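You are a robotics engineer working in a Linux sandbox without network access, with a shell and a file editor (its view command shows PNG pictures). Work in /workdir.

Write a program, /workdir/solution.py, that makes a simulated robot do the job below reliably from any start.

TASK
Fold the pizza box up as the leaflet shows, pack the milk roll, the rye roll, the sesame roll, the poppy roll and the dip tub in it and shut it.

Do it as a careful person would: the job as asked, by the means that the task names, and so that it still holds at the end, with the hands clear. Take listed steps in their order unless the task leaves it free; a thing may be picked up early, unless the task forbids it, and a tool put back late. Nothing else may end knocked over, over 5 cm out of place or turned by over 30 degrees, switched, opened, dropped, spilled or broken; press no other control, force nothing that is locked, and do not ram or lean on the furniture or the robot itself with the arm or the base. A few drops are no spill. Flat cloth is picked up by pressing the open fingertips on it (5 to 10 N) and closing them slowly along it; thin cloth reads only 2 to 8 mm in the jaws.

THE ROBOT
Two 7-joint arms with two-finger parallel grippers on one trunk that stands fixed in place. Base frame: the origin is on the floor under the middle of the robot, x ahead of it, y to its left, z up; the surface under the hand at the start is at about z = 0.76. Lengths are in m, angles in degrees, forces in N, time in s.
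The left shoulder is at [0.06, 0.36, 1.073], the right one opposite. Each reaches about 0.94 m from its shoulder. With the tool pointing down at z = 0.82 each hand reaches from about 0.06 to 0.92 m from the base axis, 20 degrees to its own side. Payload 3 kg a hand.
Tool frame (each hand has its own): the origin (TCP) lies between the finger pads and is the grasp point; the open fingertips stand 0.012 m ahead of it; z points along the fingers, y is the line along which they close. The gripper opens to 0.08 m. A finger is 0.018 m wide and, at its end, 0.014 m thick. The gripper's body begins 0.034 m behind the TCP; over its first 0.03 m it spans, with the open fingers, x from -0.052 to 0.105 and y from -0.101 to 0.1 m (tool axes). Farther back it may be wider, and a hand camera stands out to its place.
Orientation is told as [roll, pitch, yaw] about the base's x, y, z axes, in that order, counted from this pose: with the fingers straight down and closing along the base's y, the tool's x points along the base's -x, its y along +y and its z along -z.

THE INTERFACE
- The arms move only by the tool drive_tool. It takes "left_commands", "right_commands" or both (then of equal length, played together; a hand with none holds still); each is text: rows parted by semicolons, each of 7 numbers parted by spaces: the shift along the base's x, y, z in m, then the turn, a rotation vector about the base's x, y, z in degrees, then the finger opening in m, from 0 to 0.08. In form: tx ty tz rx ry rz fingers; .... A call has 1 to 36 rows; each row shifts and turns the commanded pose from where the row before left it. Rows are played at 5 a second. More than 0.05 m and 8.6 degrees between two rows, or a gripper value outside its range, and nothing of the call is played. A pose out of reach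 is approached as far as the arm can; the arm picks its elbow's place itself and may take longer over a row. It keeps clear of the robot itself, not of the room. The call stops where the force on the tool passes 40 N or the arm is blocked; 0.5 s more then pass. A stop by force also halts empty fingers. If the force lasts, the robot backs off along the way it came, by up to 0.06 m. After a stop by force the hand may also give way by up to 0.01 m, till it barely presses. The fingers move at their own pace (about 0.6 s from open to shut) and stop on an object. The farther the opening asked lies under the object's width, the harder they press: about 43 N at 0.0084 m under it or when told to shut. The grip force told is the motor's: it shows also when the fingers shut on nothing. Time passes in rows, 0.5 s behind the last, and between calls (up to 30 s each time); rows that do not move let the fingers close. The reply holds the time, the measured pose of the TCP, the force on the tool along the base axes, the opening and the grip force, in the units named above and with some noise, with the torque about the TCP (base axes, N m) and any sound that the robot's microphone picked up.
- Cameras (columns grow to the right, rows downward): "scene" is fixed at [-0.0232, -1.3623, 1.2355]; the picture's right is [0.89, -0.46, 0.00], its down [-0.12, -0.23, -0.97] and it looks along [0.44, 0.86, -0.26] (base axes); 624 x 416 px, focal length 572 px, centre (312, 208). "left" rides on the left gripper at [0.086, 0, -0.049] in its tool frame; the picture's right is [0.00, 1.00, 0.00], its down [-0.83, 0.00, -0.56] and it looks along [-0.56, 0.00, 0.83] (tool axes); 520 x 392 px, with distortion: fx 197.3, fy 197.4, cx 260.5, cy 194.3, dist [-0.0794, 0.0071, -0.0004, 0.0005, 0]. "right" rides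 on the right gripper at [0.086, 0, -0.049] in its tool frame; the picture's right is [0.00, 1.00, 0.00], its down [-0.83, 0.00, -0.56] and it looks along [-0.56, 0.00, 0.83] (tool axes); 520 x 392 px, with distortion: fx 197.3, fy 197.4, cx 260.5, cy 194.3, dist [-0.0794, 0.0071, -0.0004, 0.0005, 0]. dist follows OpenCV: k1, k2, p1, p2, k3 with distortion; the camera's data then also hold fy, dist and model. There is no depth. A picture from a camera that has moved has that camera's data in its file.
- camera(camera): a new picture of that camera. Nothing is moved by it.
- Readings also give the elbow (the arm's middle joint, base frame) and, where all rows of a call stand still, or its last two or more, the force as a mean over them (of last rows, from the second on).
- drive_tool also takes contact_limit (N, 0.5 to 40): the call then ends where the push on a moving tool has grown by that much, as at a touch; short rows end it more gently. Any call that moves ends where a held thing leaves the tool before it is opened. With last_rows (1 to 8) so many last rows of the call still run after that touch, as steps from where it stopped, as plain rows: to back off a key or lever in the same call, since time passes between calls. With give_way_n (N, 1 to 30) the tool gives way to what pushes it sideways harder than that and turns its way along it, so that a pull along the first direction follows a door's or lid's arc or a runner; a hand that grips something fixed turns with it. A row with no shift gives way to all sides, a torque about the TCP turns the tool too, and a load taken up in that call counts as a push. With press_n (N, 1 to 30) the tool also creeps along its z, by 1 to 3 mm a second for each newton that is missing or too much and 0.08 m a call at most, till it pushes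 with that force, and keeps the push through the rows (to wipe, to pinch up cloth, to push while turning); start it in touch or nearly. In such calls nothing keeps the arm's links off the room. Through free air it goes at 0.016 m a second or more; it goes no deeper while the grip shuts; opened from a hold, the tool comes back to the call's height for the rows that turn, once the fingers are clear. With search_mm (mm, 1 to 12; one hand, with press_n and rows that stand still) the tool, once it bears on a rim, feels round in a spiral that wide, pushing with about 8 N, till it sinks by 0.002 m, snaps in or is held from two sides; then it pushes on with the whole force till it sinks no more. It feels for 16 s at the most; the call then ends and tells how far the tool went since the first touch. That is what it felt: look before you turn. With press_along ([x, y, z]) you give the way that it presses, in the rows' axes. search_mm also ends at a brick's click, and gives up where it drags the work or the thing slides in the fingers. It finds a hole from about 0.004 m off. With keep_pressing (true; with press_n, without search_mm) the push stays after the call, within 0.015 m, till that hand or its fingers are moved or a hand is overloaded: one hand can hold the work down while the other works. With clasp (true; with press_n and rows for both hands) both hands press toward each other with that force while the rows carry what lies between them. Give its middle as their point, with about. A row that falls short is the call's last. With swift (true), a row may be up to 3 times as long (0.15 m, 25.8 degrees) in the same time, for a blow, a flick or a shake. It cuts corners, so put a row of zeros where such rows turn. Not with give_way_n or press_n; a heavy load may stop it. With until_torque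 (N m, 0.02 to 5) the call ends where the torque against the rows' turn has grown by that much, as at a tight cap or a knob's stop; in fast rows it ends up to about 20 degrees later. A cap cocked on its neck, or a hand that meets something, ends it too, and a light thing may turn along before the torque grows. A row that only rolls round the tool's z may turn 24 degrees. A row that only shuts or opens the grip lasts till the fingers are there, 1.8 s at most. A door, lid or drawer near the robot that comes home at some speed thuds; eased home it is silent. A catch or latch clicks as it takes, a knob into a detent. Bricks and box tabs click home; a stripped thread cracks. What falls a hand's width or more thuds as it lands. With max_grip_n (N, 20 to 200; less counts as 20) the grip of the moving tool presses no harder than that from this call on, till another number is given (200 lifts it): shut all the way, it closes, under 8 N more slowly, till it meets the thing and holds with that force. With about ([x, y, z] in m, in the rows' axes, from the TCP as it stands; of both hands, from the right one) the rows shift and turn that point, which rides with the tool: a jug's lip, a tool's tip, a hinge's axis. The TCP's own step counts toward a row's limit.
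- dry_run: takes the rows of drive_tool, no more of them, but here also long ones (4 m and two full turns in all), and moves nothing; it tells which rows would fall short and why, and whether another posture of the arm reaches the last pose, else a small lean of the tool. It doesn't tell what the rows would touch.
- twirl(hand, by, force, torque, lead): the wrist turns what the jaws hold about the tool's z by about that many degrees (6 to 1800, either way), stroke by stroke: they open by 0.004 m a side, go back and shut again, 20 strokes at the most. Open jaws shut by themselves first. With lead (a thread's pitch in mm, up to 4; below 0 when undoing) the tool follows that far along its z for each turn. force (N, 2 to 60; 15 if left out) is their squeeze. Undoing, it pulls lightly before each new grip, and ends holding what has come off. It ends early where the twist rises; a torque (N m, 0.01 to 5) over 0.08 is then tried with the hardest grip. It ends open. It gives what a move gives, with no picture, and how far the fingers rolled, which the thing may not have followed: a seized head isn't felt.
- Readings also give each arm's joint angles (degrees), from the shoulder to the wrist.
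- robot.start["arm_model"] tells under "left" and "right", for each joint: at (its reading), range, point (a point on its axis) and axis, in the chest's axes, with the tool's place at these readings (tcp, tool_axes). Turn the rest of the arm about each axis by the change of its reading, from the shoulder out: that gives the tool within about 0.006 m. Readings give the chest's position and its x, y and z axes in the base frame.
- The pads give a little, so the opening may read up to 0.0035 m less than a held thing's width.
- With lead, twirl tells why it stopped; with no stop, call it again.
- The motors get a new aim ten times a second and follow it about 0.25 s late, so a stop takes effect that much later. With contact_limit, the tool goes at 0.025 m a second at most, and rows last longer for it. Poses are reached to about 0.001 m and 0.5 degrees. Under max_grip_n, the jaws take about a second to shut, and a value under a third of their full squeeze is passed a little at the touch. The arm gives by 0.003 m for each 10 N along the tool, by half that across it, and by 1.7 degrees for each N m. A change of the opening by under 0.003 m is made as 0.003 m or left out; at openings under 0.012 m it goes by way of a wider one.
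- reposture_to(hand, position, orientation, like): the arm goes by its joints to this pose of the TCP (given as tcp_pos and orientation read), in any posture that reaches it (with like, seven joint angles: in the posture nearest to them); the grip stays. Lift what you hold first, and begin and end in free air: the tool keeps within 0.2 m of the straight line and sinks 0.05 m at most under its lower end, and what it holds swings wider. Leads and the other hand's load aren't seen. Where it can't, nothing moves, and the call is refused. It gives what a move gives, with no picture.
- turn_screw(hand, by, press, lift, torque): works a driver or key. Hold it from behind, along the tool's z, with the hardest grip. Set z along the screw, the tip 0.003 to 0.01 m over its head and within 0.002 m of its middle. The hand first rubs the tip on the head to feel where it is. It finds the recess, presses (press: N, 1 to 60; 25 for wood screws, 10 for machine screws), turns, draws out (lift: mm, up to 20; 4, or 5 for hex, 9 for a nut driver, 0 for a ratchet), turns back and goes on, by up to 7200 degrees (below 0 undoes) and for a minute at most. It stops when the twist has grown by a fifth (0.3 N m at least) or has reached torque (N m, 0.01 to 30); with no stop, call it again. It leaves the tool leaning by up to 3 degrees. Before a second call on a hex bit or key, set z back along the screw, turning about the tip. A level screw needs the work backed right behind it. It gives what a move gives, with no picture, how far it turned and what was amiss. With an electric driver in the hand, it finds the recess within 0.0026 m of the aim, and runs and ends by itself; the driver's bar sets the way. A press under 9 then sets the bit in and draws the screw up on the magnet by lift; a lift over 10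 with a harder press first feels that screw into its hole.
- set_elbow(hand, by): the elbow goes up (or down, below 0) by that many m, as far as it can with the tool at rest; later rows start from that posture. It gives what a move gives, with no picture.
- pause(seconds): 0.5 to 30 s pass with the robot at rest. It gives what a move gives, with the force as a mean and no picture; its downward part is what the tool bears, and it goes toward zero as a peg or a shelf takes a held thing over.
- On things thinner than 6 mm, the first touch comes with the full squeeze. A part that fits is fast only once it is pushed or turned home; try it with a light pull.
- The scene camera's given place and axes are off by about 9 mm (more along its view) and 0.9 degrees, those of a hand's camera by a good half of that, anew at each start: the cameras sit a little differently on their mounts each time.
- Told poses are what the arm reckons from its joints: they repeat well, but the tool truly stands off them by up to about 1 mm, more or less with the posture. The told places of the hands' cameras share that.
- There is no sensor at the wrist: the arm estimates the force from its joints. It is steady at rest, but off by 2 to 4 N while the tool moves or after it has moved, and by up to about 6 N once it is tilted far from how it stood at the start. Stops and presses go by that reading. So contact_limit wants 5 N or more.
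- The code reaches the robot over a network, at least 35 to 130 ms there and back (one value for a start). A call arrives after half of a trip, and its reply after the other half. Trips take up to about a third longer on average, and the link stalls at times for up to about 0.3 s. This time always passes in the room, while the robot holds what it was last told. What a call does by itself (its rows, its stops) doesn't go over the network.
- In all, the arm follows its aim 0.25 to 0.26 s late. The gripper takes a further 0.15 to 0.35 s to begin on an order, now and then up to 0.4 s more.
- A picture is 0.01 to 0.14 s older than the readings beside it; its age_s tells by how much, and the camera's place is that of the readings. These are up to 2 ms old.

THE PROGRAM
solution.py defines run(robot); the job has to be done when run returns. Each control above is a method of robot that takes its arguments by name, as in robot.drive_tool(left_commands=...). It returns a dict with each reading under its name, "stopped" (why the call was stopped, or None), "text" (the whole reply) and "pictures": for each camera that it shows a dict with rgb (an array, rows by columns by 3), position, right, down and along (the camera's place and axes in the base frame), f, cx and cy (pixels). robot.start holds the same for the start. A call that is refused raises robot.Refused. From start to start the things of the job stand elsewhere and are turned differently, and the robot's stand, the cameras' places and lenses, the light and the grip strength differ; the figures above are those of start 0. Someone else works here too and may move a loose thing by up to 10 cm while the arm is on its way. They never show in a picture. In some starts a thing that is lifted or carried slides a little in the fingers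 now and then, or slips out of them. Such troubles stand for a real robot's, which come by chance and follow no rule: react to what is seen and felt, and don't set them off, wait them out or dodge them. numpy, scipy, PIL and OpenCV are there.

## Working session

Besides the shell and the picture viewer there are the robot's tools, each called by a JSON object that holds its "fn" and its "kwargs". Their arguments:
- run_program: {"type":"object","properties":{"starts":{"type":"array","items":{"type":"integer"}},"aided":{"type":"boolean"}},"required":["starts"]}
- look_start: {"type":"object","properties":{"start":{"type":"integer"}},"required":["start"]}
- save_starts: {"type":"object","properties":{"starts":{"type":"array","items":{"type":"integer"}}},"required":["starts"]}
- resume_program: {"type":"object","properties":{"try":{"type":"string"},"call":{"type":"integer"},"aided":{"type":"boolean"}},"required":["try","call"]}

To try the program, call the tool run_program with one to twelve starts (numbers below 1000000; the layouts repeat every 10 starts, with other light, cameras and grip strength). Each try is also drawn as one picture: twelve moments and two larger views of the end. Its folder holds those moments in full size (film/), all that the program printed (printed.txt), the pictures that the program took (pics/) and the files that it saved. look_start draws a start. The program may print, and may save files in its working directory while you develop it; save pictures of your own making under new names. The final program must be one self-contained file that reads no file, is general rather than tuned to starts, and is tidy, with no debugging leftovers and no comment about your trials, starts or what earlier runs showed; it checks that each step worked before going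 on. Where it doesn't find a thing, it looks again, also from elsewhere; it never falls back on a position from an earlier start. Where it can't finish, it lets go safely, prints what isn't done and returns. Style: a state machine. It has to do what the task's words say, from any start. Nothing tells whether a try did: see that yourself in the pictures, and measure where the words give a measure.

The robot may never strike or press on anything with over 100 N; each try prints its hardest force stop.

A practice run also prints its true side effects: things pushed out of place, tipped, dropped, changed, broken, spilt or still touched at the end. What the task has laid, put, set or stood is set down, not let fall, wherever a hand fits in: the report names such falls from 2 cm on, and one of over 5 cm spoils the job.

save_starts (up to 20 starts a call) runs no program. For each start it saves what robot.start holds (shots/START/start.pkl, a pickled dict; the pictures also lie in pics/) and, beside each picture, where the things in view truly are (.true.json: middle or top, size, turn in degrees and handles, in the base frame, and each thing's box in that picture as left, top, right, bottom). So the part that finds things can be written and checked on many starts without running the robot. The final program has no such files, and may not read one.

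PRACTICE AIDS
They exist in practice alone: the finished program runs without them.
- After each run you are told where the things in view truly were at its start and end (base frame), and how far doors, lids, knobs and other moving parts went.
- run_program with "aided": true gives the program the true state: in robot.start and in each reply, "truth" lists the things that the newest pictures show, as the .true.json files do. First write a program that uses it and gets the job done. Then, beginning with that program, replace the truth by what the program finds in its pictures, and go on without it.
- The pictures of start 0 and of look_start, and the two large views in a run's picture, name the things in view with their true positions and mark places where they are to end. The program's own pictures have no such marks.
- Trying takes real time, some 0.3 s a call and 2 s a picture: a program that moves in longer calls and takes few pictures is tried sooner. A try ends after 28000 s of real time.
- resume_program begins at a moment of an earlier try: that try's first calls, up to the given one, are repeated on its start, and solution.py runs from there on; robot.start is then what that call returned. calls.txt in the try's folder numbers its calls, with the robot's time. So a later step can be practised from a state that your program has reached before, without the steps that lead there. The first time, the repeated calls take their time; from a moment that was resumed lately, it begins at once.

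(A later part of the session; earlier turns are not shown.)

```bash
cd /workdir && cat fin/g_pack.py
```

```text
    # ------------------------------------------------------------ packing

    def jaws(self):
        return JAWS_IN_BOX if self.goods[self.good].floor == CARD else JAWS

    def gap(self, points):
        """How far these points stay from the other goods."""
        others = [good.origin for name, good in self.goods.items() if name != self.good]
        return min((np.linalg.norm(points - other, axis=-1).min() - GOOD_RADIUS for other in others), default=np.inf)

    def room(self, hand, width):
        """How far the fingers, this far open and down at a place, stay from the walls and from the other goods."""
        def fingers(*depths):
            return hand.world([(x, side * (width / 2 + y), 0) for x in (-0.009, 0.009) for side in (-1, 1) for y in depths])

        x, y, _ = self.box.local(fingers(0, 0.0264)).T
        beyond = np.max([abs(x) - 0.09, y - 0.086, -y - 0.0915], 0)
        return min(-beyond.max() if hand.floor == CARD else beyond.min() - 0.012, self.gap(fingers(0, 0.009, 0.018)))

    def spot(self):
        """The good's place in the box: the first free one of the pinwheel, or else the nearest to it that has room."""
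        grid = product(np.linspace(-0.055, 0.055, 23), np.linspace(-0.061, 0.054, 24), range(-60, 91, 30))
        spares = sorted(grid, key=lambda spot: np.linalg.norm((vec(*spot) - SPOTS) * (1, 1, 1e-4), axis=1).min())
        for x, y, yaw in (*SPOTS, *spares):
            place = Good(*self.box.world((x, y, 0))[:2], self.box.angle + yaw, CARD)
            if self.gap(place.origin) > GOOD_RADIUS and self.room(place, GRIPS[0]) > 0:
                return place
        raise Failed(f'the box has no room for the {self.good}')

    def sight(self, pose, reach):
        """Looks from a pose, notes the goods within a reach of it, and tells whether the next good is among them."""
        view = self.view_from(LEFT, pose)
        low, high = (np.clip(pose.p[:2] + way * reach, (self.edge, -1), (self.edge + GOODS_DEPTH, 1)) for way in (-1, 1))
        found = Sorter(view).goods(low, high, self.box if self.folded else None, self.goods)
        self.goods.update({name: good for name, good in found.items() if name not in self.packed})
        return self.good in found

    def sight_box(self):
        return self.sight(self.box.pose((0, -0.025, 0.125), -90, width=self.arms.aim[LEFT].width), 0.13)

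    def may_stay(self):
        """Whether the good lies in the box, where it was set down or where the fingers have no room to take it again."""
        good = self.goods[self.good]
        as_set = np.linalg.norm(good.origin - self.set_at) < 0.009
        return good.floor == CARD and (as_set or self.room(self.best_grasp(), self.jaws()) < 0)

    def find_good(self):
        """Chooses the next good. If its place is not known, looks for it in the box and over the table."""
        self.good = next((name for name in GOODS if name not in self.packed), None)
        if self.good is None:
            return self.raise_lid
        self.arms.go(LEFT, self.arms.above(LEFT, 0.12))
        posts = [BASE.pose((self.edge + x, self.goods_y + y, 0.2), 0, width=JAWS)
                 for x, y in ((0.14, 0.05), (0.25, 0.0), (0.2, 0.2), (0.1, -0.05), (0.27, -0.15))]
        if self.good in self.goods or self.sight_box() or any(self.sight(post, 0.22) for post in posts):
            return self.grasp
        raise Failed(f'the {self.good} is not seen')

    def best_grasp(self):
        """The hand's place on the good, at the yaw that meets two flat sides and leaves most room."""
        good = self.goods[self.good]
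        yaws = np.arange(-180, 46, 15) if self.good == TUB else good.angle % 90 + np.arange(-270, 1, 90)

        def merit(hand):
            body = hand.world([(0.055, 0, 0), (-0.11, 0, 0)] + [(x, y, 0) for x in (-0.025, 0.025) for y in (-0.1, 0.1)])
            room = min(0.012, self.room(hand, self.jaws()), self.edge + GOODS_DEPTH - body[:, 0].max())
            return room - 2e-5 * abs(hand.angle + 45)

        return max((Good(good.x, good.y, yaw, good.floor) for yaw in yaws if -200 < yaw < 70), key=merit)

    def grasp(self):
        """Comes down over the good in stages, looking again at each, and shuts the fingers till they feel it."""
        arms, yaw = self.arms, 0.0

        def over(height):
            return BASE.pose((*self.goods[self.good].origin[:2], height), yaw, width=self.jaws())

        if not (self.sight_box() if self.goods[self.good].floor == CARD else self.sight(over(0.12), 0.13)):
            del self.goods[self.good]
            return self.find_good
        if self.may_stay():
            self.packed.append(self.good)
            return self.find_good
        before, yaw = self.goods[self.good], self.best_grasp().angle
        arms.go(LEFT, over(0.075))
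        seen = before.floor == CARD or any(self.sight(over(height), 0.13) for height in (0.05, 0.09, 0.12))
        if not seen or np.linalg.norm(self.goods[self.good].origin - before.origin) > 0.006:
            arms.go(LEFT, arms.above(LEFT, 0.075))
            return self.grasp
        arms.go(LEFT, over(arms.aim[LEFT].p[2] - TABLE_Z - TIP), over(self.goods[self.good].floor + GRIP_HEIGHT), step=0.012)
        for width in GRIPS:
            arms.wait(LEFT, width)
            if arms.squeeze(LEFT) > FELT:
                self.in_hand = True
                return self.stow
            arms.wait(LEFT, self.jaws())
        raise Failed(f'the fingers do not feel the {self.good}')

    def is_lost(self, seen_lying):
        """The good counts as lost only if it is seen lying somewhere and is no longer felt."""
        self.in_hand = not (seen_lying and self.arms.squeeze(LEFT) < FELT)
        return not self.in_hand

    def set_down(self, place):
        """Carries the good just over the walls and sets it down. If it has slipped into the box, the fingers stay up."""
        arms, width, slips = self.arms, self.arms.aim[LEFT].width, self.arms.slips
        yaw, low = wrap(2 * place.angle, -120) / 2, place.floor + GRIP_HEIGHT + 0.002

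        def at(height, opening=width):
            return BASE.pose((place.x, place.y, height), yaw, width=opening)

        arms.go(LEFT, arms.above(LEFT, 0.08), at(0.08), step=0.025)
        if arms.slips > slips:
            self.goods[self.good] = place
            if self.is_lost(self.sight_box()):
                return
            arms.go(LEFT, at(0.08), step=0.025)
        arms.go(LEFT, at(low), step=0.012)
        self.goods[self.good], self.set_at, self.in_hand = place, place.origin, False
        arms.go(LEFT, *[at(low, JAWS_IN_BOX)] * 3, at(0.075, JAWS_IN_BOX), step=0.015)

    def stow(self):
        """Lifts the good and, unless it has stayed behind, sets it down at its spot. The next look tells whether it lies there."""
        self.arms.go(LEFT, self.arms.above(LEFT, 0.08), step=0.015)
        if not self.is_lost(self.sight(self.arms.aim[LEFT], 0.012)):
            self.set_down(self.spot())
        return self.grasp
```

```bash
cd /workdir && cp solution.py tmp/solution_v6.py && rm -rf tmp/fin_v6 && cp -r fin tmp/fin_v6 && md5sum solution.py && grep -n "open(\|pickle\|import " solution.py
```

```text
c8d44f7a324f9c1bdb8f9f9dc2927f7b  solution.py
2:import re
3:from collections import Counter
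4:from contextlib import suppress
5:from itertools import product
7:import cv2
8:import numpy as np
9:from scipy.optimize import least_squares, linear_sum_assignment
10:from scipy.spatial.transform import Rotation
```

{"fn": "run_program", "kwargs": {"starts": [4000,4001,4002,4003,4004,4005,4006,4007,4008,4009,4010,4011]}}

```text
start 4000: the program ran to its end; ended at 842 s after 458 calls; force stops 0; side effects: none; picture: runs/139_start4000/film.png
truly, at the start (base frame, m): pizza box middle [0.604, -0.254, 0.761], turned -178.0 degrees; milk roll middle [0.475, 0.113, 0.782], turned -80.0 degrees; pizza box inside top [0.604, -0.256, 0.763], turned -178.0 degrees; rye roll middle [0.489, 0.03, 0.781], turned -55.0 degrees; sesame roll middle [0.56, 0.127, 0.781], turned -30.0 degrees; poppy roll middle [0.574, 0.044, 0.781], turned -5.0 degrees; dip tub middle [0.669, 0.04, 0.773], turned -88.0 degrees; pizza box leaflet middle [0.829, 0.158, 0.893], turned -79.0 degrees; bread board middle [0.525, 0.078, 0.764], turned -80.0 degrees; pizza box front wall middle [0.6, -0.131, 0.761], turned to -0.0 degrees (shut 90.0, open 0.0); pizza box right side middle [0.486, -0.258, 0.761], turned to 0.0 degrees (shut 90.0, open 0.0); pizza box wall top middle [0.599, -0.101, 0.761], turned to -0.0 degrees (shut 90.0, open 0.0); pizza box left side middle [0.722, -0.25, 0.761], turned to 0.0 degrees (shut 90.0, open 0.0); pizza box right front ear middle [0.482, -0.136, 0.761], turned to -0.0 degrees (shut 90.0, open 0.0); pizza box inner wall middle [0.598, -0.072, 0.761], turned to -0.0 degrees (shut 90.0, open 0.0); pizza box left front ear middle [0.718, -0.128, 0.761], turned to -0.0 degrees (shut 90.0, open 0.0)
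truly, at the end (base frame, m): pizza box wall top middle [0.516, -0.049, 0.815], turned to 89.2 degrees (shut 90.0, open 0.0); pizza box lid middle [0.515, -0.149, 0.814], turned to 92.9 degrees (shut 90.0, open 0.0); pizza box lid flap middle [0.516, -0.057, 0.79], turned to 86.8 degrees (shut 90.0, open 0.0); pizza box inner wall middle [0.516, -0.053, 0.788], turned to 90.0 degrees (shut 90.0, open 0.0); pizza box front wall middle [0.516, -0.045, 0.788], turned to 89.5 degrees (shut 90.0, open 0.0); pizza box right lid wing middle [0.429, -0.146, 0.793], turned to 91.0 degrees (shut 90.0, open 0.0); pizza box right side middle [0.424, -0.142, 0.788], turned to 89.8 degrees (shut 90.0, open 0.0); pizza box left lid wing middle [0.602, -0.146, 0.793], turned to 91.4 degrees (shut 90.0, open 0.0); pizza box left side middle [0.607, -0.143, 0.788], turned to 90.1 degrees (shut 90.0, open 0.0); pizza box back wall middle [0.515, -0.24, 0.788], turned to 87.7 degrees (shut 90.0, open 0.0); bread board middle [0.525, 0.078, 0.764], turned -80.0 degrees; pizza box leaflet middle [0.829, 0.158, 0.893], turned -79.0 degrees
truly, parts that move: pizza box front wall turns from 90 (shut) to 0 (open) degrees: -0 at the start, -0.3 to 90.5 on the way, 89.5 at the end; pizza box right side turns from 90 (shut) to 0 (open) degrees: 0 at the start, 0 to 155.5 on the way, 89.8 at the end; pizza box wall top turns from 90 (shut) to 0 (open) degrees: -0 at the start, -0 to 97.8 on the way, 89.2 at the end; pizza box left side turns from 90 (shut) to 0 (open) degrees: 0 at the start, -0.1 to 156.2 on the way, 90.1 at the end; pizza box right front ear turns from 90 (shut) to 0 (open) degrees: -0 at the start, -52.9 to 163.5 on the way, 89.6 at the end; pizza box inner wall turns from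 90 (shut) to 0 (open) degrees: -0 at the start, -0 to 106.8 on the way, 90 at the end; pizza box left front ear turns from 90 (shut) to 0 (open) degrees: -0 at the start, -62.8 to 163.8 on the way, 89.6 at the end; pizza box back wall turns from 90 (shut) to 0 (open) degrees: -0 at the start, -1.3 to 90.5 on the way, 87.7 at the end

start 4001: the program ran to its end; ended at 880 s after 471 calls; force stops 0; side effects: none; picture: runs/139_start4001/film.png
truly, at the start (base frame, m): pizza box middle [0.627, -0.154, 0.761], turned 165.0 degrees; milk roll middle [0.487, 0.222, 0.782], turned -90.0 degrees; pizza box inside top [0.626, -0.155, 0.763], turned 165.0 degrees; rye roll middle [0.487, 0.138, 0.781], turned -65.0 degrees; sesame roll middle [0.573, 0.222, 0.781], turned -40.0 degrees; poppy roll middle [0.573, 0.138, 0.781], turned -15.0 degrees; dip tub middle [0.671, 0.109, 0.773], turned -81.0 degrees; bread board middle [0.53, 0.18, 0.764], turned -90.0 degrees; pizza box back wall middle [0.596, -0.273, 0.761], turned to -0.0 degrees (shut 90.0, open 0.0); pizza box left side middle [0.741, -0.183, 0.761], turned to 0.0 degrees (shut 90.0, open 0.0); pizza box right side middle [0.513, -0.124, 0.761], turned to 0.0 degrees (shut 90.0, open 0.0); pizza box left back ear middle [0.71, -0.302, 0.761], turned to 0.0 degrees (shut 90.0, open 0.0); pizza box right back ear middle [0.482, -0.243, 0.761], turned to 0.0 degrees (shut 90.0, open 0.0); pizza box front wall middle [0.658, -0.034, 0.761], turned to -0.0 degrees (shut 90.0, open 0.0); pizza box right front ear middle [0.543, -0.005, 0.761], turned to -0.0 degrees (shut 90.0, open 0.0); pizza box wall top middle [0.665, -0.005, 0.761], turned to -0.0 degrees (shut 90.0, open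 0.0)
truly, at the end (base frame, m): pizza box wall top middle [0.518, -0.011, 0.815], turned to 88.9 degrees (shut 90.0, open 0.0); pizza box lid middle [0.518, -0.111, 0.813], turned to 93.1 degrees (shut 90.0, open 0.0); pizza box lid flap middle [0.518, -0.019, 0.79], turned to 86.7 degrees (shut 90.0, open 0.0); pizza box inner wall middle [0.518, -0.015, 0.789], turned to 90.3 degrees (shut 90.0, open 0.0); pizza box front wall middle [0.518, -0.008, 0.788], turned to 89.5 degrees (shut 90.0, open 0.0); pizza box right side middle [0.426, -0.104, 0.788], turned to 89.5 degrees (shut 90.0, open 0.0); pizza box left side middle [0.61, -0.104, 0.788], turned to 89.9 degrees (shut 90.0, open 0.0); pizza box back wall middle [0.518, -0.202, 0.788], turned to 87.7 degrees (shut 90.0, open 0.0); bread board middle [0.53, 0.18, 0.764], turned -90.0 degrees
truly, parts that move: pizza box back wall turns from 90 (shut) to 0 (open) degrees: -0 at the start, -2.1 to 90.5 on the way, 87.7 at the end; pizza box left side turns from 90 (shut) to 0 (open) degrees: 0 at the start, -0.1 to 156.5 on the way, 89.9 at the end; pizza box right side turns from 90 (shut) to 0 (open) degrees: 0 at the start, 0 to 155.3 on the way, 89.5 at the end; pizza box left back ear turns from 90 (shut) to 0 (open) degrees: 0 at the start, -55.1 to 162.7 on the way, 89.5 at the end; pizza box right back ear turns from 90 (shut) to 0 (open) degrees: 0 at the start, -59.9 to 162.2 on the way, 89.5 at the end; pizza box front wall turns from 90 (shut) to 0 (open) degrees: -0 at the start, -0.7 to 90.5 on the way, 89.5 at the end; pizza box right front ear turns from 90 (shut) to 0 (open) degrees: -0 at the start, -52.4 to 162.4 on the way, 89.6 at the end; pizza box wall top turns from 90 (shut) to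 0 (open) degrees: -0 at the start, -0.1 to 97.1 on the way, 88.9 at the end

start 4002: the program ran to its end; ended at 863 s after 464 calls; force stops 0; side effects: none; picture: runs/139_start4002/film.png
truly, at the start (base frame, m): pizza box middle [0.549, -0.22, 0.761], turned -157.0 degrees; milk roll middle [0.437, 0.172, 0.782], turned -90.0 degrees; pizza box inside top [0.55, -0.222, 0.763], turned -157.0 degrees; rye roll middle [0.437, 0.088, 0.781], turned -65.0 degrees; sesame roll middle [0.523, 0.172, 0.781], turned -40.0 degrees; poppy roll middle [0.523, 0.088, 0.781], turned -15.0 degrees; dip tub middle [0.621, 0.085, 0.773], turned -82.0 degrees; pizza box front wall middle [0.5, -0.107, 0.761], turned to -0.0 degrees (shut 90.0, open 0.0); pizza box right side middle [0.44, -0.267, 0.761], turned to 0.0 degrees (shut 90.0, open 0.0); pizza box wall top middle [0.489, -0.079, 0.761], turned to -0.0 degrees (shut 90.0, open 0.0); pizza box left side middle [0.658, -0.174, 0.761], turned to 0.0 degrees (shut 90.0, open 0.0); pizza box right front ear middle [0.392, -0.154, 0.761], turned to -0.0 degrees (shut 90.0, open 0.0); pizza box back wall middle [0.598, -0.333, 0.761], turned to -0.0 degrees (shut 90.0, open 0.0); pizza box inner wall middle [0.477, -0.052, 0.761], turned to -0.0 degrees (shut 90.0, open 0.0); pizza box left front ear middle [0.609, -0.061, 0.761], turned to -0.0 degrees (shut 90.0, open 0.0); pizza box leaflet middle [0.78, 0.21, 0.893], turned -75.0 degrees
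truly, at the end (base frame, m): pizza box wall top middle [0.506, -0.011, 0.815], turned to 88.1 degrees (shut 90.0, open 0.0); pizza box lid middle [0.506, -0.112, 0.813], turned to 93.1 degrees (shut 90.0, open 0.0); pizza box lid flap middle [0.506, -0.019, 0.79], turned to 86.7 degrees (shut 90.0, open 0.0); pizza box inner wall middle [0.506, -0.015, 0.789], turned to 91.1 degrees (shut 90.0, open 0.0); pizza box front wall middle [0.506, -0.008, 0.788], turned to 89.5 degrees (shut 90.0, open 0.0); pizza box right lid wing middle [0.42, -0.108, 0.792], turned to 92.0 degrees (shut 90.0, open 0.0); pizza box right side middle [0.414, -0.105, 0.788], turned to 89.8 degrees (shut 90.0, open 0.0); pizza box left side middle [0.597, -0.105, 0.788], turned to 90.2 degrees (shut 90.0, open 0.0); pizza box back wall middle [0.506, -0.202, 0.788], turned to 87.7 degrees (shut 90.0, open 0.0); bread board middle [0.48, 0.13, 0.764], turned -90.0 degrees; pizza box leaflet middle [0.78, 0.21, 0.893], turned -75.0 degrees
truly, parts that move: pizza box front wall turns from 90 (shut) to 0 (open) degrees: -0 at the start, -0.1 to 90.5 on the way, 89.5 at the end; pizza box right side turns from 90 (shut) to 0 (open) degrees: 0 at the start, 0 to 155.3 on the way, 89.8 at the end; pizza box wall top turns from 90 (shut) to 0 (open) degrees: -0 at the start, -0.1 to 97.5 on the way, 88.1 at the end; pizza box left side turns from 90 (shut) to 0 (open) degrees: 0 at the start, -0.1 to 156.6 on the way, 90.2 at the end; pizza box right front ear turns from 90 (shut) to 0 (open) degrees: -0 at the start, -52.7 to 162.6 on the way, 89.6 at the end; pizza box back wall turns from 90 (shut) to 0 (open) degrees: -0 at the start, -2.2 to 90.5 on the way, 87.7 at the end; pizza box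 inner wall turns from 90 (shut) to 0 (open) degrees: -0 at the start, -0.1 to 109.9 on the way, 91.1 at the end; pizza box left front ear turns from 90 (shut) to 0 (open) degrees: -0 at the start, -64.1 to 163.4 on the way, 89.6 at the end

start 4003: the program ran to its end; ended at 917 s after 507 calls; force stops 0; side effects: none; picture: runs/139_start4003/film.png
truly, at the start (base frame, m): pizza box middle [0.608, -0.288, 0.761], turned -171.0 degrees; milk roll middle [0.47, 0.145, 0.782], turned -77.0 degrees; pizza box inside top [0.608, -0.29, 0.763], turned -171.0 degrees; rye roll middle [0.488, 0.063, 0.781], turned -52.0 degrees; sesame roll middle [0.554, 0.164, 0.781], turned -27.0 degrees; poppy roll middle [0.572, 0.082, 0.781], turned -2.0 degrees; dip tub middle [0.671, 0.062, 0.773], turned -99.0 degrees; bread board middle [0.521, 0.114, 0.764], turned -77.0 degrees; pizza box front wall middle [0.588, -0.166, 0.761], turned to -0.0 degrees (shut 90.0, open 0.0); pizza box leaflet middle [0.83, 0.16, 0.893], turned -75.0 degrees; pizza box wall top middle [0.583, -0.137, 0.761], turned to -0.0 degrees (shut 90.0, open 0.0); pizza box right side middle [0.491, -0.307, 0.761], turned to 0.0 degrees (shut 90.0, open 0.0); pizza box right front ear middle [0.472, -0.186, 0.761], turned to -0.0 degrees (shut 90.0, open 0.0); pizza box inner wall middle [0.579, -0.108, 0.761], turned to -0.0 degrees (shut 90.0, open 0.0); pizza box left side middle [0.725, -0.269, 0.761], turned to 0.0 degrees (shut 90.0, open 0.0); pizza box left front ear middle [0.705, -0.148, 0.761], turned to -0.0 degrees (shut 90.0, open 0.0)
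truly, at the end (base frame, m): pizza box wall top middle [0.521, -0.023, 0.815], turned to 88.5 degrees (shut 90.0, open 0.0); pizza box lid middle [0.52, -0.124, 0.813], turned to 93.0 degrees (shut 90.0, open 0.0); pizza box lid flap middle [0.521, -0.032, 0.79], turned to 86.8 degrees (shut 90.0, open 0.0); pizza box inner wall middle [0.521, -0.027, 0.789], turned to 90.7 degrees (shut 90.0, open 0.0); pizza box front wall middle [0.521, -0.02, 0.788], turned to 89.5 degrees (shut 90.0, open 0.0); pizza box right lid wing middle [0.434, -0.12, 0.793], turned to 91.5 degrees (shut 90.0, open 0.0); pizza box right side middle [0.429, -0.116, 0.788], turned to 89.7 degrees (shut 90.0, open 0.0); pizza box left side middle [0.612, -0.118, 0.788], turned to 89.8 degrees (shut 90.0, open 0.0); pizza box back wall middle [0.519, -0.215, 0.788], turned to 87.7 degrees (shut 90.0, open 0.0); bread board middle [0.521, 0.114, 0.764], turned -77.0 degrees; pizza box leaflet middle [0.83, 0.16, 0.893], turned -75.0 degrees
truly, parts that move: pizza box front wall turns from 90 (shut) to 0 (open) degrees: -0 at the start, -0.7 to 90.5 on the way, 89.5 at the end; pizza box wall top turns from 90 (shut) to 0 (open) degrees: -0 at the start, -0.1 to 97.2 on the way, 88.5 at the end; pizza box right side turns from 90 (shut) to 0 (open) degrees: 0 at the start, 0 to 155.4 on the way, 89.7 at the end; pizza box right front ear turns from 90 (shut) to 0 (open) degrees: -0 at the start, -52.8 to 163.8 on the way, 89.6 at the end; pizza box inner wall turns from 90 (shut) to 0 (open) degrees: -0 at the start, -0 to 112 on the way, 90.7 at the end; pizza box left side turns from 90 (shut) to 0 (open) degrees: 0 at the start, -0.1 to 156.5 on the way, 89.8 at the end; pizza box left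 front ear turns from 90 (shut) to 0 (open) degrees: -0 at the start, -63.5 to 163.7 on the way, 89.6 at the end; pizza box back wall turns from 90 (shut) to 0 (open) degrees: -0 at the start, -0.1 to 90.5 on the way, 87.7 at the end

start 4004: the program ran to its end; ended at 904 s after 479 calls; force stops 0; side effects: none; picture: runs/139_start4004/film.png
truly, at the start (base frame, m): pizza box middle [0.563, -0.32, 0.761], turned -164.0 degrees; milk roll middle [0.487, 0.072, 0.782], turned -90.0 degrees; pizza box inside top [0.564, -0.322, 0.763], turned -164.0 degrees; rye roll middle [0.487, -0.012, 0.781], turned -65.0 degrees; sesame roll middle [0.573, 0.072, 0.781], turned -40.0 degrees; poppy roll middle [0.573, -0.012, 0.781], turned -15.0 degrees; dip tub middle [0.666, -0.011, 0.773], turned -77.0 degrees; pizza box right side middle [0.449, -0.352, 0.761], turned to 0.0 degrees (shut 90.0, open 0.0); pizza box right back ear middle [0.483, -0.47, 0.761], turned to 0.0 degrees (shut 90.0, open 0.0); pizza box back wall middle [0.596, -0.439, 0.761], turned to -0.0 degrees (shut 90.0, open 0.0); bread board middle [0.53, 0.03, 0.764], turned -90.0 degrees; pizza box right front ear middle [0.417, -0.234, 0.761], turned to -0.0 degrees (shut 90.0, open 0.0); pizza box front wall middle [0.53, -0.201, 0.761], turned to -0.0 degrees (shut 90.0, open 0.0); pizza box left side middle [0.677, -0.288, 0.761], turned to 0.0 degrees (shut 90.0, open 0.0); pizza box wall top middle [0.522, -0.172, 0.761], turned to -0.0 degrees (shut 90.0, open 0.0); pizza box left back ear middle [0.71, -0.406, 0.761], turned to 0.0 degrees (shut 90.0, open 0.0)
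truly, at the end (base frame, m): pizza box wall top middle [0.516, -0.088, 0.815], turned to 88.3 degrees (shut 90.0, open 0.0); pizza box lid middle [0.516, -0.189, 0.813], turned to 93.1 degrees (shut 90.0, open 0.0); pizza box lid flap middle [0.516, -0.097, 0.79], turned to 86.7 degrees (shut 90.0, open 0.0); pizza box inner wall middle [0.516, -0.092, 0.789], turned to 91.0 degrees (shut 90.0, open 0.0); pizza box front wall middle [0.516, -0.085, 0.788], turned to 89.5 degrees (shut 90.0, open 0.0); pizza box right lid wing middle [0.43, -0.186, 0.792], turned to 91.5 degrees (shut 90.0, open 0.0); pizza box right side middle [0.424, -0.182, 0.788], turned to 89.9 degrees (shut 90.0, open 0.0); pizza box left side middle [0.607, -0.182, 0.788], turned to 90.3 degrees (shut 90.0, open 0.0); pizza box back wall middle [0.516, -0.28, 0.788], turned to 87.7 degrees (shut 90.0, open 0.0); bread board middle [0.53, 0.03, 0.764], turned -90.0 degrees; pizza box leaflet middle [0.83, 0.11, 0.893], turned -75.0 degrees
truly, parts that move: pizza box right side turns from 90 (shut) to 0 (open) degrees: 0 at the start, 0 to 155.2 on the way, 89.9 at the end; pizza box right back ear turns from 90 (shut) to 0 (open) degrees: 0 at the start, -59.6 to 162.4 on the way, 89.5 at the end; pizza box back wall turns from 90 (shut) to 0 (open) degrees: -0 at the start, -0.1 to 90.5 on the way, 87.7 at the end; pizza box right front ear turns from 90 (shut) to 0 (open) degrees: -0 at the start, -52.3 to 162.1 on the way, 89.6 at the end; pizza box front wall turns from 90 (shut) to 0 (open) degrees: -0 at the start, -0.3 to 90.5 on the way, 89.5 at the end; pizza box left side turns from 90 (shut) to 0 (open) degrees: 0 at the start, -0.1 to 156.5 on the way, 90.3 at the end; pizza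 box wall top turns from 90 (shut) to 0 (open) degrees: -0 at the start, -0 to 97.6 on the way, 88.3 at the end; pizza box left back ear turns from 90 (shut) to 0 (open) degrees: 0 at the start, -55.3 to 163.5 on the way, 89.5 at the end

start 4005: the program ran to its end; ended at 864 s after 469 calls; force stops 0; side effects: none; picture: runs/139_start4005/film.png
truly, at the start (base frame, m): pizza box middle [0.717, -0.247, 0.761], turned -176.0 degrees; milk roll middle [0.582, 0.175, 0.782], turned -87.0 degrees; pizza box inside top [0.717, -0.249, 0.763], turned -176.0 degrees; rye roll middle [0.587, 0.091, 0.781], turned -62.0 degrees; sesame roll middle [0.668, 0.18, 0.781], turned -37.0 degrees; poppy roll middle [0.672, 0.096, 0.781], turned -12.0 degrees; dip tub middle [0.775, 0.09, 0.773], turned -90.0 degrees; pizza box right side middle [0.599, -0.256, 0.761], turned to 0.0 degrees (shut 90.0, open 0.0); pizza box right back ear middle [0.608, -0.378, 0.761], turned to 0.0 degrees (shut 90.0, open 0.0); pizza box right front ear middle [0.59, -0.134, 0.761], turned to -0.0 degrees (shut 90.0, open 0.0); pizza box back wall middle [0.726, -0.37, 0.761], turned to -0.0 degrees (shut 90.0, open 0.0); bread board middle [0.627, 0.136, 0.764], turned -87.0 degrees; pizza box right lid wing middle [0.627, -0.499, 0.761], turned to 0.0 degrees (shut 90.0, open 0.0); pizza box front wall middle [0.707, -0.124, 0.761], turned to -0.0 degrees (shut 90.0, open 0.0); pizza box wall top middle [0.705, -0.094, 0.761], turned to -0.0 degrees (shut 90.0, open 0.0); pizza box lid middle [0.734, -0.488, 0.761], turned to 0.0 degrees (shut 90.0, open 0.0)
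truly, at the end (base frame, m): pizza box wall top middle [0.616, -0.012, 0.815], turned to 88.8 degrees (shut 90.0, open 0.0); pizza box lid middle [0.616, -0.113, 0.813], turned to 93.2 degrees (shut 90.0, open 0.0); pizza box lid flap middle [0.616, -0.02, 0.79], turned to 86.6 degrees (shut 90.0, open 0.0); pizza box inner wall middle [0.616, -0.016, 0.789], turned to 90.5 degrees (shut 90.0, open 0.0); pizza box front wall middle [0.616, -0.009, 0.788], turned to 89.5 degrees (shut 90.0, open 0.0); pizza box right lid wing middle [0.529, -0.109, 0.792], turned to 91.3 degrees (shut 90.0, open 0.0); pizza box right side middle [0.524, -0.105, 0.788], turned to 89.7 degrees (shut 90.0, open 0.0); pizza box left side middle [0.707, -0.106, 0.788], turned to 90.0 degrees (shut 90.0, open 0.0); pizza box back wall middle [0.616, -0.203, 0.788], turned to 87.7 degrees (shut 90.0, open 0.0); bread board middle [0.627, 0.136, 0.764], turned -87.0 degrees; pizza box leaflet middle [0.93, 0.21, 0.893], turned -75.0 degrees
truly, parts that move: pizza box right side turns from 90 (shut) to 0 (open) degrees: 0 at the start, 0 to 155.5 on the way, 89.7 at the end; pizza box right back ear turns from 90 (shut) to 0 (open) degrees: 0 at the start, -60.5 to 164 on the way, 89.5 at the end; pizza box right front ear turns from 90 (shut) to 0 (open) degrees: -0 at the start, -52.6 to 162.8 on the way, 89.6 at the end; pizza box back wall turns from 90 (shut) to 0 (open) degrees: -0 at the start, -2.4 to 90.5 on the way, 87.7 at the end; pizza box right lid wing turns from 90 (shut) to 0 (open) degrees: 0 at the start, 0 to 172 on the way, 91.3 at the end; pizza box front wall turns from 90 (shut) to 0 (open) degrees: -0 at the start, -0.2 to 90.5 on the way, 89.5 at the end; pizza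 box wall top turns from 90 (shut) to 0 (open) degrees: -0 at the start, -0 to 96.9 on the way, 88.8 at the end; pizza box lid turns from 90 (shut) to 0 (open) degrees: 0 at the start, -2 to 93.2 on the way, 93.2 at the end

start 4006: the program ran to its end; ended at 951 s after 526 calls; force stops 0; side effects: none; picture: runs/139_start4006/film.png
truly, at the start (base frame, m): pizza box middle [0.552, -0.188, 0.761], turned 150.0 degrees; milk roll middle [0.435, 0.242, 0.782], turned -88.0 degrees; pizza box inside top [0.551, -0.189, 0.763], turned 150.0 degrees; rye roll middle [0.439, 0.158, 0.781], turned -63.0 degrees; sesame roll middle [0.521, 0.245, 0.781], turned -38.0 degrees; poppy roll middle [0.525, 0.162, 0.781], turned -13.0 degrees; dip tub middle [0.625, 0.14, 0.773], turned -90.0 degrees; bread board middle [0.48, 0.202, 0.764], turned -88.0 degrees; pizza box leaflet middle [0.78, 0.26, 0.893], turned -75.0 degrees; pizza box right side middle [0.449, -0.129, 0.761], turned to 0.0 degrees (shut 90.0, open 0.0); pizza box front wall middle [0.613, -0.08, 0.761], turned to -0.0 degrees (shut 90.0, open 0.0); pizza box right front ear middle [0.51, -0.023, 0.761], turned to -0.0 degrees (shut 90.0, open 0.0); pizza box wall top middle [0.628, -0.054, 0.761], turned to -0.0 degrees (shut 90.0, open 0.0); pizza box back wall middle [0.491, -0.295, 0.761], turned to -0.0 degrees (shut 90.0, open 0.0); pizza box left side middle [0.655, -0.246, 0.761], turned to 0.0 degrees (shut 90.0, open 0.0); pizza box right back ear middle [0.389, -0.236, 0.761], turned to 0.0 degrees (shut 90.0, open 0.0)
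truly, at the end (base frame, m): pizza box middle [0.507, -0.105, 0.761], turned -180.0 degrees; pizza box wall top middle [0.506, -0.011, 0.815], turned to 88.9 degrees (shut 90.0, open 0.0); pizza box lid middle [0.507, -0.112, 0.813], turned to 93.0 degrees (shut 90.0, open 0.0); pizza box lid flap middle [0.507, -0.019, 0.79], turned to 86.8 degrees (shut 90.0, open 0.0); pizza box inner wall middle [0.507, -0.015, 0.789], turned to 90.4 degrees (shut 90.0, open 0.0); pizza box front wall middle [0.506, -0.008, 0.788], turned to 89.5 degrees (shut 90.0, open 0.0); pizza box right side middle [0.415, -0.105, 0.788], turned to 89.6 degrees (shut 90.0, open 0.0); pizza box left side middle [0.598, -0.105, 0.788], turned to 89.6 degrees (shut 90.0, open 0.0); pizza box back wall middle [0.507, -0.202, 0.788], turned to 87.7 degrees (shut 90.0, open 0.0); bread board middle [0.48, 0.202, 0.764], turned -88.0 degrees; pizza box leaflet middle [0.78, 0.26, 0.893], turned -75.0 degrees
truly, parts that move: pizza box right side turns from 90 (shut) to 0 (open) degrees: 0 at the start, 0 to 155.4 on the way, 89.6 at the end; pizza box front wall turns from 90 (shut) to 0 (open) degrees: -0 at the start, -0.5 to 90.5 on the way, 89.5 at the end; pizza box right front ear turns from 90 (shut) to 0 (open) degrees: -0 at the start, -53 to 162.8 on the way, 89.6 at the end; pizza box wall top turns from 90 (shut) to 0 (open) degrees: -0 at the start, -0 to 97.9 on the way, 88.9 at the end; pizza box back wall turns from 90 (shut) to 0 (open) degrees: -0 at the start, -0.1 to 90.5 on the way, 87.7 at the end; pizza box left side turns from 90 (shut) to 0 (open) degrees: 0 at the start, -0.1 to 156.3 on the way, 89.6 at the end; pizza box right back ear turns from 90 (shut) to 0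 (open) degrees: 0 at the start, -60 to 161.2 on the way, 89.5 at the end; pizza box inner wall turns from 90 (shut) to 0 (open) degrees: -0 at the start, -0 to 108.6 on the way, 90.4 at the end

start 4007: the program ran to its end; ended at 885 s after 463 calls; force stops 0; side effects: none; picture: runs/139_start4007/film.png
truly, at the start (base frame, m): pizza box middle [0.586, -0.151, 0.761], turned -171.0 degrees; milk roll middle [0.487, 0.222, 0.782], turned -90.0 degrees; pizza box inside top [0.586, -0.153, 0.763], turned -171.0 degrees; rye roll middle [0.487, 0.138, 0.781], turned -65.0 degrees; sesame roll middle [0.573, 0.222, 0.781], turned -40.0 degrees; poppy roll middle [0.573, 0.138, 0.781], turned -15.0 degrees; dip tub middle [0.667, 0.129, 0.773], turned -85.0 degrees; pizza box right side middle [0.47, -0.171, 0.761], turned to 0.0 degrees (shut 90.0, open 0.0); pizza box back wall middle [0.606, -0.273, 0.761], turned to -0.0 degrees (shut 90.0, open 0.0); pizza box right back ear middle [0.49, -0.291, 0.761], turned to 0.0 degrees (shut 90.0, open 0.0); pizza box front wall middle [0.566, -0.03, 0.761], turned to -0.0 degrees (shut 90.0, open 0.0); pizza box right front ear middle [0.45, -0.05, 0.761], turned to -0.0 degrees (shut 90.0, open 0.0); pizza box left side middle [0.703, -0.132, 0.761], turned to 0.0 degrees (shut 90.0, open 0.0); pizza box left back ear middle [0.723, -0.253, 0.761], turned to 0.0 degrees (shut 90.0, open 0.0); pizza box wall top middle [0.561, 0.0, 0.761], turned to -0.0 degrees (shut 90.0, open 0.0); pizza box lid middle [0.626, -0.389, 0.761], turned to 0.0 degrees (shut 90.0, open 0.0)
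truly, at the end (base frame, m): pizza box wall top middle [0.517, -0.012, 0.815], turned to 88.0 degrees (shut 90.0, open 0.0); pizza box lid middle [0.516, -0.112, 0.814], turned to 92.9 degrees (shut 90.0, open 0.0); pizza box lid flap middle [0.516, -0.02, 0.791], turned to 86.8 degrees (shut 90.0, open 0.0); pizza box inner wall middle [0.517, -0.015, 0.789], turned to 91.2 degrees (shut 90.0, open 0.0); pizza box front wall middle [0.517, -0.008, 0.788], turned to 89.5 degrees (shut 90.0, open 0.0); pizza box right lid wing middle [0.429, -0.108, 0.793], turned to 91.7 degrees (shut 90.0, open 0.0); pizza box right side middle [0.424, -0.104, 0.788], turned to 89.6 degrees (shut 90.0, open 0.0); pizza box left side middle [0.607, -0.106, 0.788], turned to 89.8 degrees (shut 90.0, open 0.0); pizza box back wall middle [0.515, -0.203, 0.788], turned to 87.6 degrees (shut 90.0, open 0.0); bread board middle [0.53, 0.18, 0.764], turned -90.0 degrees
truly, parts that move: pizza box right side turns from 90 (shut) to 0 (open) degrees: 0 at the start, 0 to 155.3 on the way, 89.6 at the end; pizza box back wall turns from 90 (shut) to 0 (open) degrees: -0 at the start, -0 to 90.5 on the way, 87.6 at the end; pizza box right back ear turns from 90 (shut) to 0 (open) degrees: 0 at the start, -59.6 to 162.1 on the way, 89.5 at the end; pizza box front wall turns from 90 (shut) to 0 (open) degrees: -0 at the start, -0.3 to 90.6 on the way, 89.5 at the end; pizza box right front ear turns from 90 (shut) to 0 (open) degrees: -0 at the start, -52.7 to 162.9 on the way, 89.6 at the end; pizza box left side turns from 90 (shut) to 0 (open) degrees: 0 at the start, -0.1 to 156.2 on the way, 89.8 at the end; pizza box left back ear turns from 90 (shut) to 0 (open) degrees: 0 at the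 start, -54.4 to 163 on the way, 89.5 at the end; pizza box wall top turns from 90 (shut) to 0 (open) degrees: -0 at the start, -0 to 97.6 on the way, 88 at the end

start 4008: the program ran to its end; ended at 871 s after 469 calls; force stops 0; side effects: none; picture: runs/139_start4008/film.png
truly, at the start (base frame, m): pizza box middle [0.614, -0.149, 0.761], turned -175.0 degrees; milk roll middle [0.479, 0.215, 0.782], turned -83.0 degrees; pizza box inside top [0.614, -0.15, 0.763], turned -175.0 degrees; rye roll middle [0.49, 0.132, 0.781], turned -58.0 degrees; sesame roll middle [0.564, 0.226, 0.781], turned -33.0 degrees; poppy roll middle [0.575, 0.143, 0.781], turned -8.0 degrees; dip tub middle [0.668, 0.147, 0.773], turned -91.0 degrees; pizza box left side middle [0.731, -0.139, 0.761], turned to 0.0 degrees (shut 90.0, open 0.0); bread board middle [0.527, 0.179, 0.764], turned -83.0 degrees; pizza box front wall middle [0.603, -0.026, 0.761], turned to -0.0 degrees (shut 90.0, open 0.0); pizza box left front ear middle [0.721, -0.017, 0.761], turned to -0.0 degrees (shut 90.0, open 0.0); pizza box wall top middle [0.601, 0.004, 0.761], turned to -0.0 degrees (shut 90.0, open 0.0); pizza box back wall middle [0.624, -0.271, 0.761], turned to -0.0 degrees (shut 90.0, open 0.0); pizza box right side middle [0.496, -0.158, 0.761], turned to 0.0 degrees (shut 90.0, open 0.0); pizza box left back ear middle [0.741, -0.261, 0.761], turned to 0.0 degrees (shut 90.0, open 0.0); pizza box inner wall middle [0.599, 0.033, 0.761], turned to -0.0 degrees (shut 90.0, open 0.0)
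truly, at the end (base frame, m): pizza box wall top middle [0.519, -0.011, 0.815], turned to 88.8 degrees (shut 90.0, open 0.0); pizza box lid middle [0.518, -0.112, 0.813], turned to 93.0 degrees (shut 90.0, open 0.0); pizza box lid flap middle [0.519, -0.019, 0.79], turned to 86.7 degrees (shut 90.0, open 0.0); pizza box inner wall middle [0.519, -0.015, 0.789], turned to 90.5 degrees (shut 90.0, open 0.0); pizza box front wall middle [0.519, -0.008, 0.788], turned to 89.5 degrees (shut 90.0, open 0.0); pizza box right lid wing middle [0.432, -0.108, 0.792], turned to 91.7 degrees (shut 90.0, open 0.0); pizza box right side middle [0.427, -0.104, 0.788], turned to 89.8 degrees (shut 90.0, open 0.0); pizza box left lid wing middle [0.605, -0.109, 0.792], turned to 91.5 degrees (shut 90.0, open 0.0); pizza box left side middle [0.61, -0.105, 0.788], turned to 89.9 degrees (shut 90.0, open 0.0); pizza box back wall middle [0.518, -0.202, 0.788], turned to 87.7 degrees (shut 90.0, open 0.0); bread board middle [0.528, 0.181, 0.764], turned -83.0 degrees
truly, parts that move: pizza box left side turns from 90 (shut) to 0 (open) degrees: 0 at the start, -0.1 to 156.3 on the way, 89.9 at the end; pizza box front wall turns from 90 (shut) to 0 (open) degrees: -0 at the start, -0.4 to 90.5 on the way, 89.5 at the end; pizza box left front ear turns from 90 (shut) to 0 (open) degrees: -0 at the start, -63 to 163.1 on the way, 89.6 at the end; pizza box wall top turns from 90 (shut) to 0 (open) degrees: -0 at the start, -0 to 97.8 on the way, 88.8 at the end; pizza box back wall turns from 90 (shut) to 0 (open) degrees: -0 at the start, -1.4 to 90.5 on the way, 87.7 at the end; pizza box right side turns from 90 (shut) to 0 (open) degrees: 0 at the start, 0 to 155.3 on the way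, 89.8 at the end; pizza box left back ear turns from 90 (shut) to 0 (open) degrees: 0 at the start, -54.9 to 163.7 on the way, 89.5 at the end; pizza box inner wall turns from 90 (shut) to 0 (open) degrees: -0 at the start, -0 to 109.4 on the way, 90.5 at the end

start 4009: the program ran to its end; ended at 848 s after 458 calls; force stops 0; side effects: none; picture: runs/139_start4009/film.png
truly, at the start (base frame, m): pizza box middle [0.676, -0.15, 0.761], turned -165.0 degrees; milk roll middle [0.584, 0.204, 0.782], turned -92.0 degrees; pizza box inside top [0.676, -0.152, 0.763], turned -165.0 degrees; rye roll middle [0.581, 0.12, 0.781], turned -67.0 degrees; sesame roll middle [0.67, 0.201, 0.781], turned -42.0 degrees; poppy roll middle [0.667, 0.117, 0.781], turned -17.0 degrees; dip tub middle [0.766, 0.131, 0.773], turned -91.0 degrees; pizza box right side middle [0.562, -0.182, 0.761], turned to 0.0 degrees (shut 90.0, open 0.0); pizza box right back ear middle [0.594, -0.3, 0.761], turned to 0.0 degrees (shut 90.0, open 0.0); pizza box back wall middle [0.708, -0.269, 0.761], turned to -0.0 degrees (shut 90.0, open 0.0); bread board middle [0.626, 0.161, 0.764], turned -92.0 degrees; pizza box right front ear middle [0.529, -0.064, 0.761], turned to -0.0 degrees (shut 90.0, open 0.0); pizza box front wall middle [0.643, -0.032, 0.761], turned to -0.0 degrees (shut 90.0, open 0.0); pizza box wall top middle [0.635, -0.003, 0.761], turned to -0.0 degrees (shut 90.0, open 0.0); pizza box left side middle [0.79, -0.119, 0.761], turned to 0.0 degrees (shut 90.0, open 0.0); pizza box inner wall middle [0.627, 0.026, 0.761], turned to -0.0 degrees (shut 90.0, open 0.0)
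truly, at the end (base frame, m): pizza box wall top middle [0.62, -0.008, 0.815], turned to 88.3 degrees (shut 90.0, open 0.0); pizza box lid middle [0.617, -0.109, 0.813], turned to 93.0 degrees (shut 90.0, open 0.0); pizza box lid flap middle [0.62, -0.017, 0.79], turned to 86.8 degrees (shut 90.0, open 0.0); pizza box inner wall middle [0.62, -0.012, 0.789], turned to 91.0 degrees (shut 90.0, open 0.0); pizza box front wall middle [0.62, -0.005, 0.788], turned to 89.5 degrees (shut 90.0, open 0.0); pizza box right lid wing middle [0.53, -0.103, 0.793], turned to 91.4 degrees (shut 90.0, open 0.0); pizza box right side middle [0.525, -0.099, 0.788], turned to 89.8 degrees (shut 90.0, open 0.0); pizza box left lid wing middle [0.703, -0.109, 0.793], turned to 91.0 degrees (shut 90.0, open 0.0); pizza box left side middle [0.708, -0.105, 0.788], turned to 90.2 degrees (shut 90.0, open 0.0); pizza box back wall middle [0.613, -0.2, 0.788], turned to 87.7 degrees (shut 90.0, open 0.0); bread board middle [0.626, 0.161, 0.764], turned -92.0 degrees
truly, parts that move: pizza box right side turns from 90 (shut) to 0 (open) degrees: 0 at the start, 0 to 155.3 on the way, 89.8 at the end; pizza box right back ear turns from 90 (shut) to 0 (open) degrees: 0 at the start, -59.7 to 162.3 on the way, 89.5 at the end; pizza box back wall turns from 90 (shut) to 0 (open) degrees: -0 at the start, -2.1 to 90.5 on the way, 87.7 at the end; pizza box right front ear turns from 90 (shut) to 0 (open) degrees: -0 at the start, -52.2 to 163.4 on the way, 89.6 at the end; pizza box front wall turns from 90 (shut) to 0 (open) degrees: -0 at the start, -0.3 to 90.5 on the way, 89.5 at the end; pizza box wall top turns from 90 (shut) to 0 (open) degrees: -0 at the start, -0 to 97.2 on the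 way, 88.3 at the end; pizza box left side turns from 90 (shut) to 0 (open) degrees: 0 at the start, -0.1 to 156.6 on the way, 90.2 at the end; pizza box inner wall turns from 90 (shut) to 0 (open) degrees: -0 at the start, -0 to 113.1 on the way, 91 at the end

start 4010: the program ran to its end; ended at 854 s after 452 calls; force stops 0; side effects: none; picture: runs/139_start4010/film.png
truly, at the start (base frame, m): pizza box middle [0.604, -0.254, 0.761], turned -178.0 degrees; milk roll middle [0.475, 0.113, 0.782], turned -80.0 degrees; pizza box inside top [0.604, -0.256, 0.763], turned -178.0 degrees; rye roll middle [0.489, 0.03, 0.781], turned -55.0 degrees; sesame roll middle [0.56, 0.127, 0.781], turned -30.0 degrees; poppy roll middle [0.574, 0.044, 0.781], turned -5.0 degrees; dip tub middle [0.669, 0.04, 0.773], turned -88.0 degrees; pizza box back wall middle [0.608, -0.378, 0.761], turned to -0.0 degrees (shut 90.0, open 0.0); pizza box right side middle [0.486, -0.258, 0.761], turned to 0.0 degrees (shut 90.0, open 0.0); pizza box right back ear middle [0.49, -0.381, 0.761], turned to 0.0 degrees (shut 90.0, open 0.0); bread board middle [0.525, 0.078, 0.764], turned -80.0 degrees; pizza box left side middle [0.722, -0.25, 0.761], turned to 0.0 degrees (shut 90.0, open 0.0); pizza box leaflet middle [0.829, 0.158, 0.893], turned -79.0 degrees; pizza box left back ear middle [0.726, -0.373, 0.761], turned to 0.0 degrees (shut 90.0, open 0.0); pizza box front wall middle [0.6, -0.131, 0.761], turned to -0.0 degrees (shut 90.0, open 0.0); pizza box lid middle [0.612, -0.495, 0.761], turned to 0.0 degrees (shut 90.0, open 0.0)
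truly, at the end (base frame, m): pizza box wall top middle [0.518, -0.047, 0.815], turned to 88.4 degrees (shut 90.0, open 0.0); pizza box lid middle [0.517, -0.148, 0.813], turned to 93.3 degrees (shut 90.0, open 0.0); pizza box lid flap middle [0.518, -0.055, 0.789], turned to 86.5 degrees (shut 90.0, open 0.0); pizza box inner wall middle [0.518, -0.051, 0.789], turned to 90.8 degrees (shut 90.0, open 0.0); pizza box front wall middle [0.518, -0.044, 0.788], turned to 89.5 degrees (shut 90.0, open 0.0); pizza box right lid wing middle [0.43, -0.144, 0.792], turned to 90.9 degrees (shut 90.0, open 0.0); pizza box right side middle [0.425, -0.14, 0.788], turned to 89.7 degrees (shut 90.0, open 0.0); pizza box left lid wing middle [0.603, -0.145, 0.792], turned to 90.9 degrees (shut 90.0, open 0.0); pizza box left side middle [0.608, -0.141, 0.788], turned to 90.4 degrees (shut 90.0, open 0.0); pizza box back wall middle [0.516, -0.238, 0.788], turned to 87.7 degrees (shut 90.0, open 0.0); bread board middle [0.525, 0.078, 0.764], turned -80.0 degrees; pizza box leaflet middle [0.829, 0.158, 0.893], turned -79.0 degrees
truly, parts that move: pizza box back wall turns from 90 (shut) to 0 (open) degrees: -0 at the start, -0.1 to 90.5 on the way, 87.7 at the end; pizza box right side turns from 90 (shut) to 0 (open) degrees: 0 at the start, 0 to 155.2 on the way, 89.7 at the end; pizza box right back ear turns from 90 (shut) to 0 (open) degrees: 0 at the start, -59.4 to 162.2 on the way, 89.5 at the end; pizza box left side turns from 90 (shut) to 0 (open) degrees: 0 at the start, -0.1 to 156.5 on the way, 90.4 at the end; pizza box left back ear turns from 90 (shut) to 0 (open) degrees: 0 at the start, -55.5 to 162 on the way, 89.5 at the end; pizza box front wall turns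 from 90 (shut) to 0 (open) degrees: -0 at the start, -0.4 to 90.5 on the way, 89.5 at the end; pizza box lid turns from 90 (shut) to 0 (open) degrees: 0 at the start, -1.8 to 93.3 on the way, 93.3 at the end; pizza box right front ear turns from 90 (shut) to 0 (open) degrees: -0 at the start, -51.9 to 162.4 on the way, 89.6 at the end

start 4011: the program ran to its end; ended at 866 s after 460 calls; force stops 0; side effects: none; picture: runs/139_start4011/film.png
truly, at the start (base frame, m): pizza box middle [0.627, -0.153, 0.761], turned 165.0 degrees; milk roll middle [0.487, 0.222, 0.782], turned -90.0 degrees; pizza box inside top [0.627, -0.155, 0.763], turned 165.0 degrees; rye roll middle [0.487, 0.138, 0.781], turned -65.0 degrees; sesame roll middle [0.573, 0.222, 0.781], turned -40.0 degrees; poppy roll middle [0.573, 0.138, 0.781], turned -15.0 degrees; dip tub middle [0.671, 0.11, 0.773], turned -81.0 degrees; pizza box leaflet middle [0.83, 0.26, 0.893], turned -75.0 degrees; bread board middle [0.53, 0.18, 0.764], turned -90.0 degrees; pizza box back wall middle [0.596, -0.273, 0.761], turned to -0.0 degrees (shut 90.0, open 0.0); pizza box left side middle [0.741, -0.183, 0.761], turned to 0.0 degrees (shut 90.0, open 0.0); pizza box left back ear middle [0.711, -0.302, 0.761], turned to 0.0 degrees (shut 90.0, open 0.0); pizza box inner wall middle [0.673, 0.023, 0.761], turned to -0.0 degrees (shut 90.0, open 0.0); pizza box right side middle [0.513, -0.124, 0.761], turned to 0.0 degrees (shut 90.0, open 0.0); pizza box right back ear middle [0.482, -0.242, 0.761], turned to 0.0 degrees (shut 90.0, open 0.0); pizza box front wall middle [0.658, -0.034, 0.761], turned to -0.0 degrees (shut 90.0, open 0.0)
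truly, at the end (base frame, m): pizza box wall top middle [0.518, -0.009, 0.815], turned to 88.6 degrees (shut 90.0, open 0.0); pizza box lid middle [0.517, -0.11, 0.814], turned to 92.8 degrees (shut 90.0, open 0.0); pizza box lid flap middle [0.518, -0.017, 0.791], turned to 86.9 degrees (shut 90.0, open 0.0); pizza box inner wall middle [0.518, -0.013, 0.789], turned to 90.7 degrees (shut 90.0, open 0.0); pizza box front wall middle [0.518, -0.006, 0.788], turned to 89.5 degrees (shut 90.0, open 0.0); pizza box right lid wing middle [0.431, -0.106, 0.793], turned to 91.7 degrees (shut 90.0, open 0.0); pizza box right side middle [0.426, -0.102, 0.788], turned to 89.4 degrees (shut 90.0, open 0.0); pizza box left lid wing middle [0.604, -0.107, 0.793], turned to 91.7 degrees (shut 90.0, open 0.0); pizza box left side middle [0.609, -0.103, 0.788], turned to 90.0 degrees (shut 90.0, open 0.0); pizza box back wall middle [0.517, -0.2, 0.788], turned to 87.6 degrees (shut 90.0, open 0.0); bread board middle [0.53, 0.18, 0.764], turned -90.0 degrees
truly, parts that move: pizza box back wall turns from 90 (shut) to 0 (open) degrees: -0 at the start, -1.1 to 90.5 on the way, 87.6 at the end; pizza box left side turns from 90 (shut) to 0 (open) degrees: 0 at the start, -0.1 to 156.5 on the way, 90 at the end; pizza box left back ear turns from 90 (shut) to 0 (open) degrees: 0 at the start, -55.1 to 162.4 on the way, 89.5 at the end; pizza box inner wall turns from 90 (shut) to 0 (open) degrees: -0 at the start, -0 to 108.9 on the way, 90.7 at the end; pizza box right side turns from 90 (shut) to 0 (open) degrees: 0 at the start, 0 to 155.2 on the way, 89.4 at the end; pizza box right back ear turns from 90 (shut) to 0 (open) degrees: 0 at the start, -59.4 to 163.1 on the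 way, 89.5 at the end; pizza box front wall turns from 90 (shut) to 0 (open) degrees: -0 at the start, -0.5 to 90.5 on the way, 89.5 at the end; pizza box right front ear turns from 90 (shut) to 0 (open) degrees: -0 at the start, -52.7 to 162.1 on the way, 89.6 at the end
```

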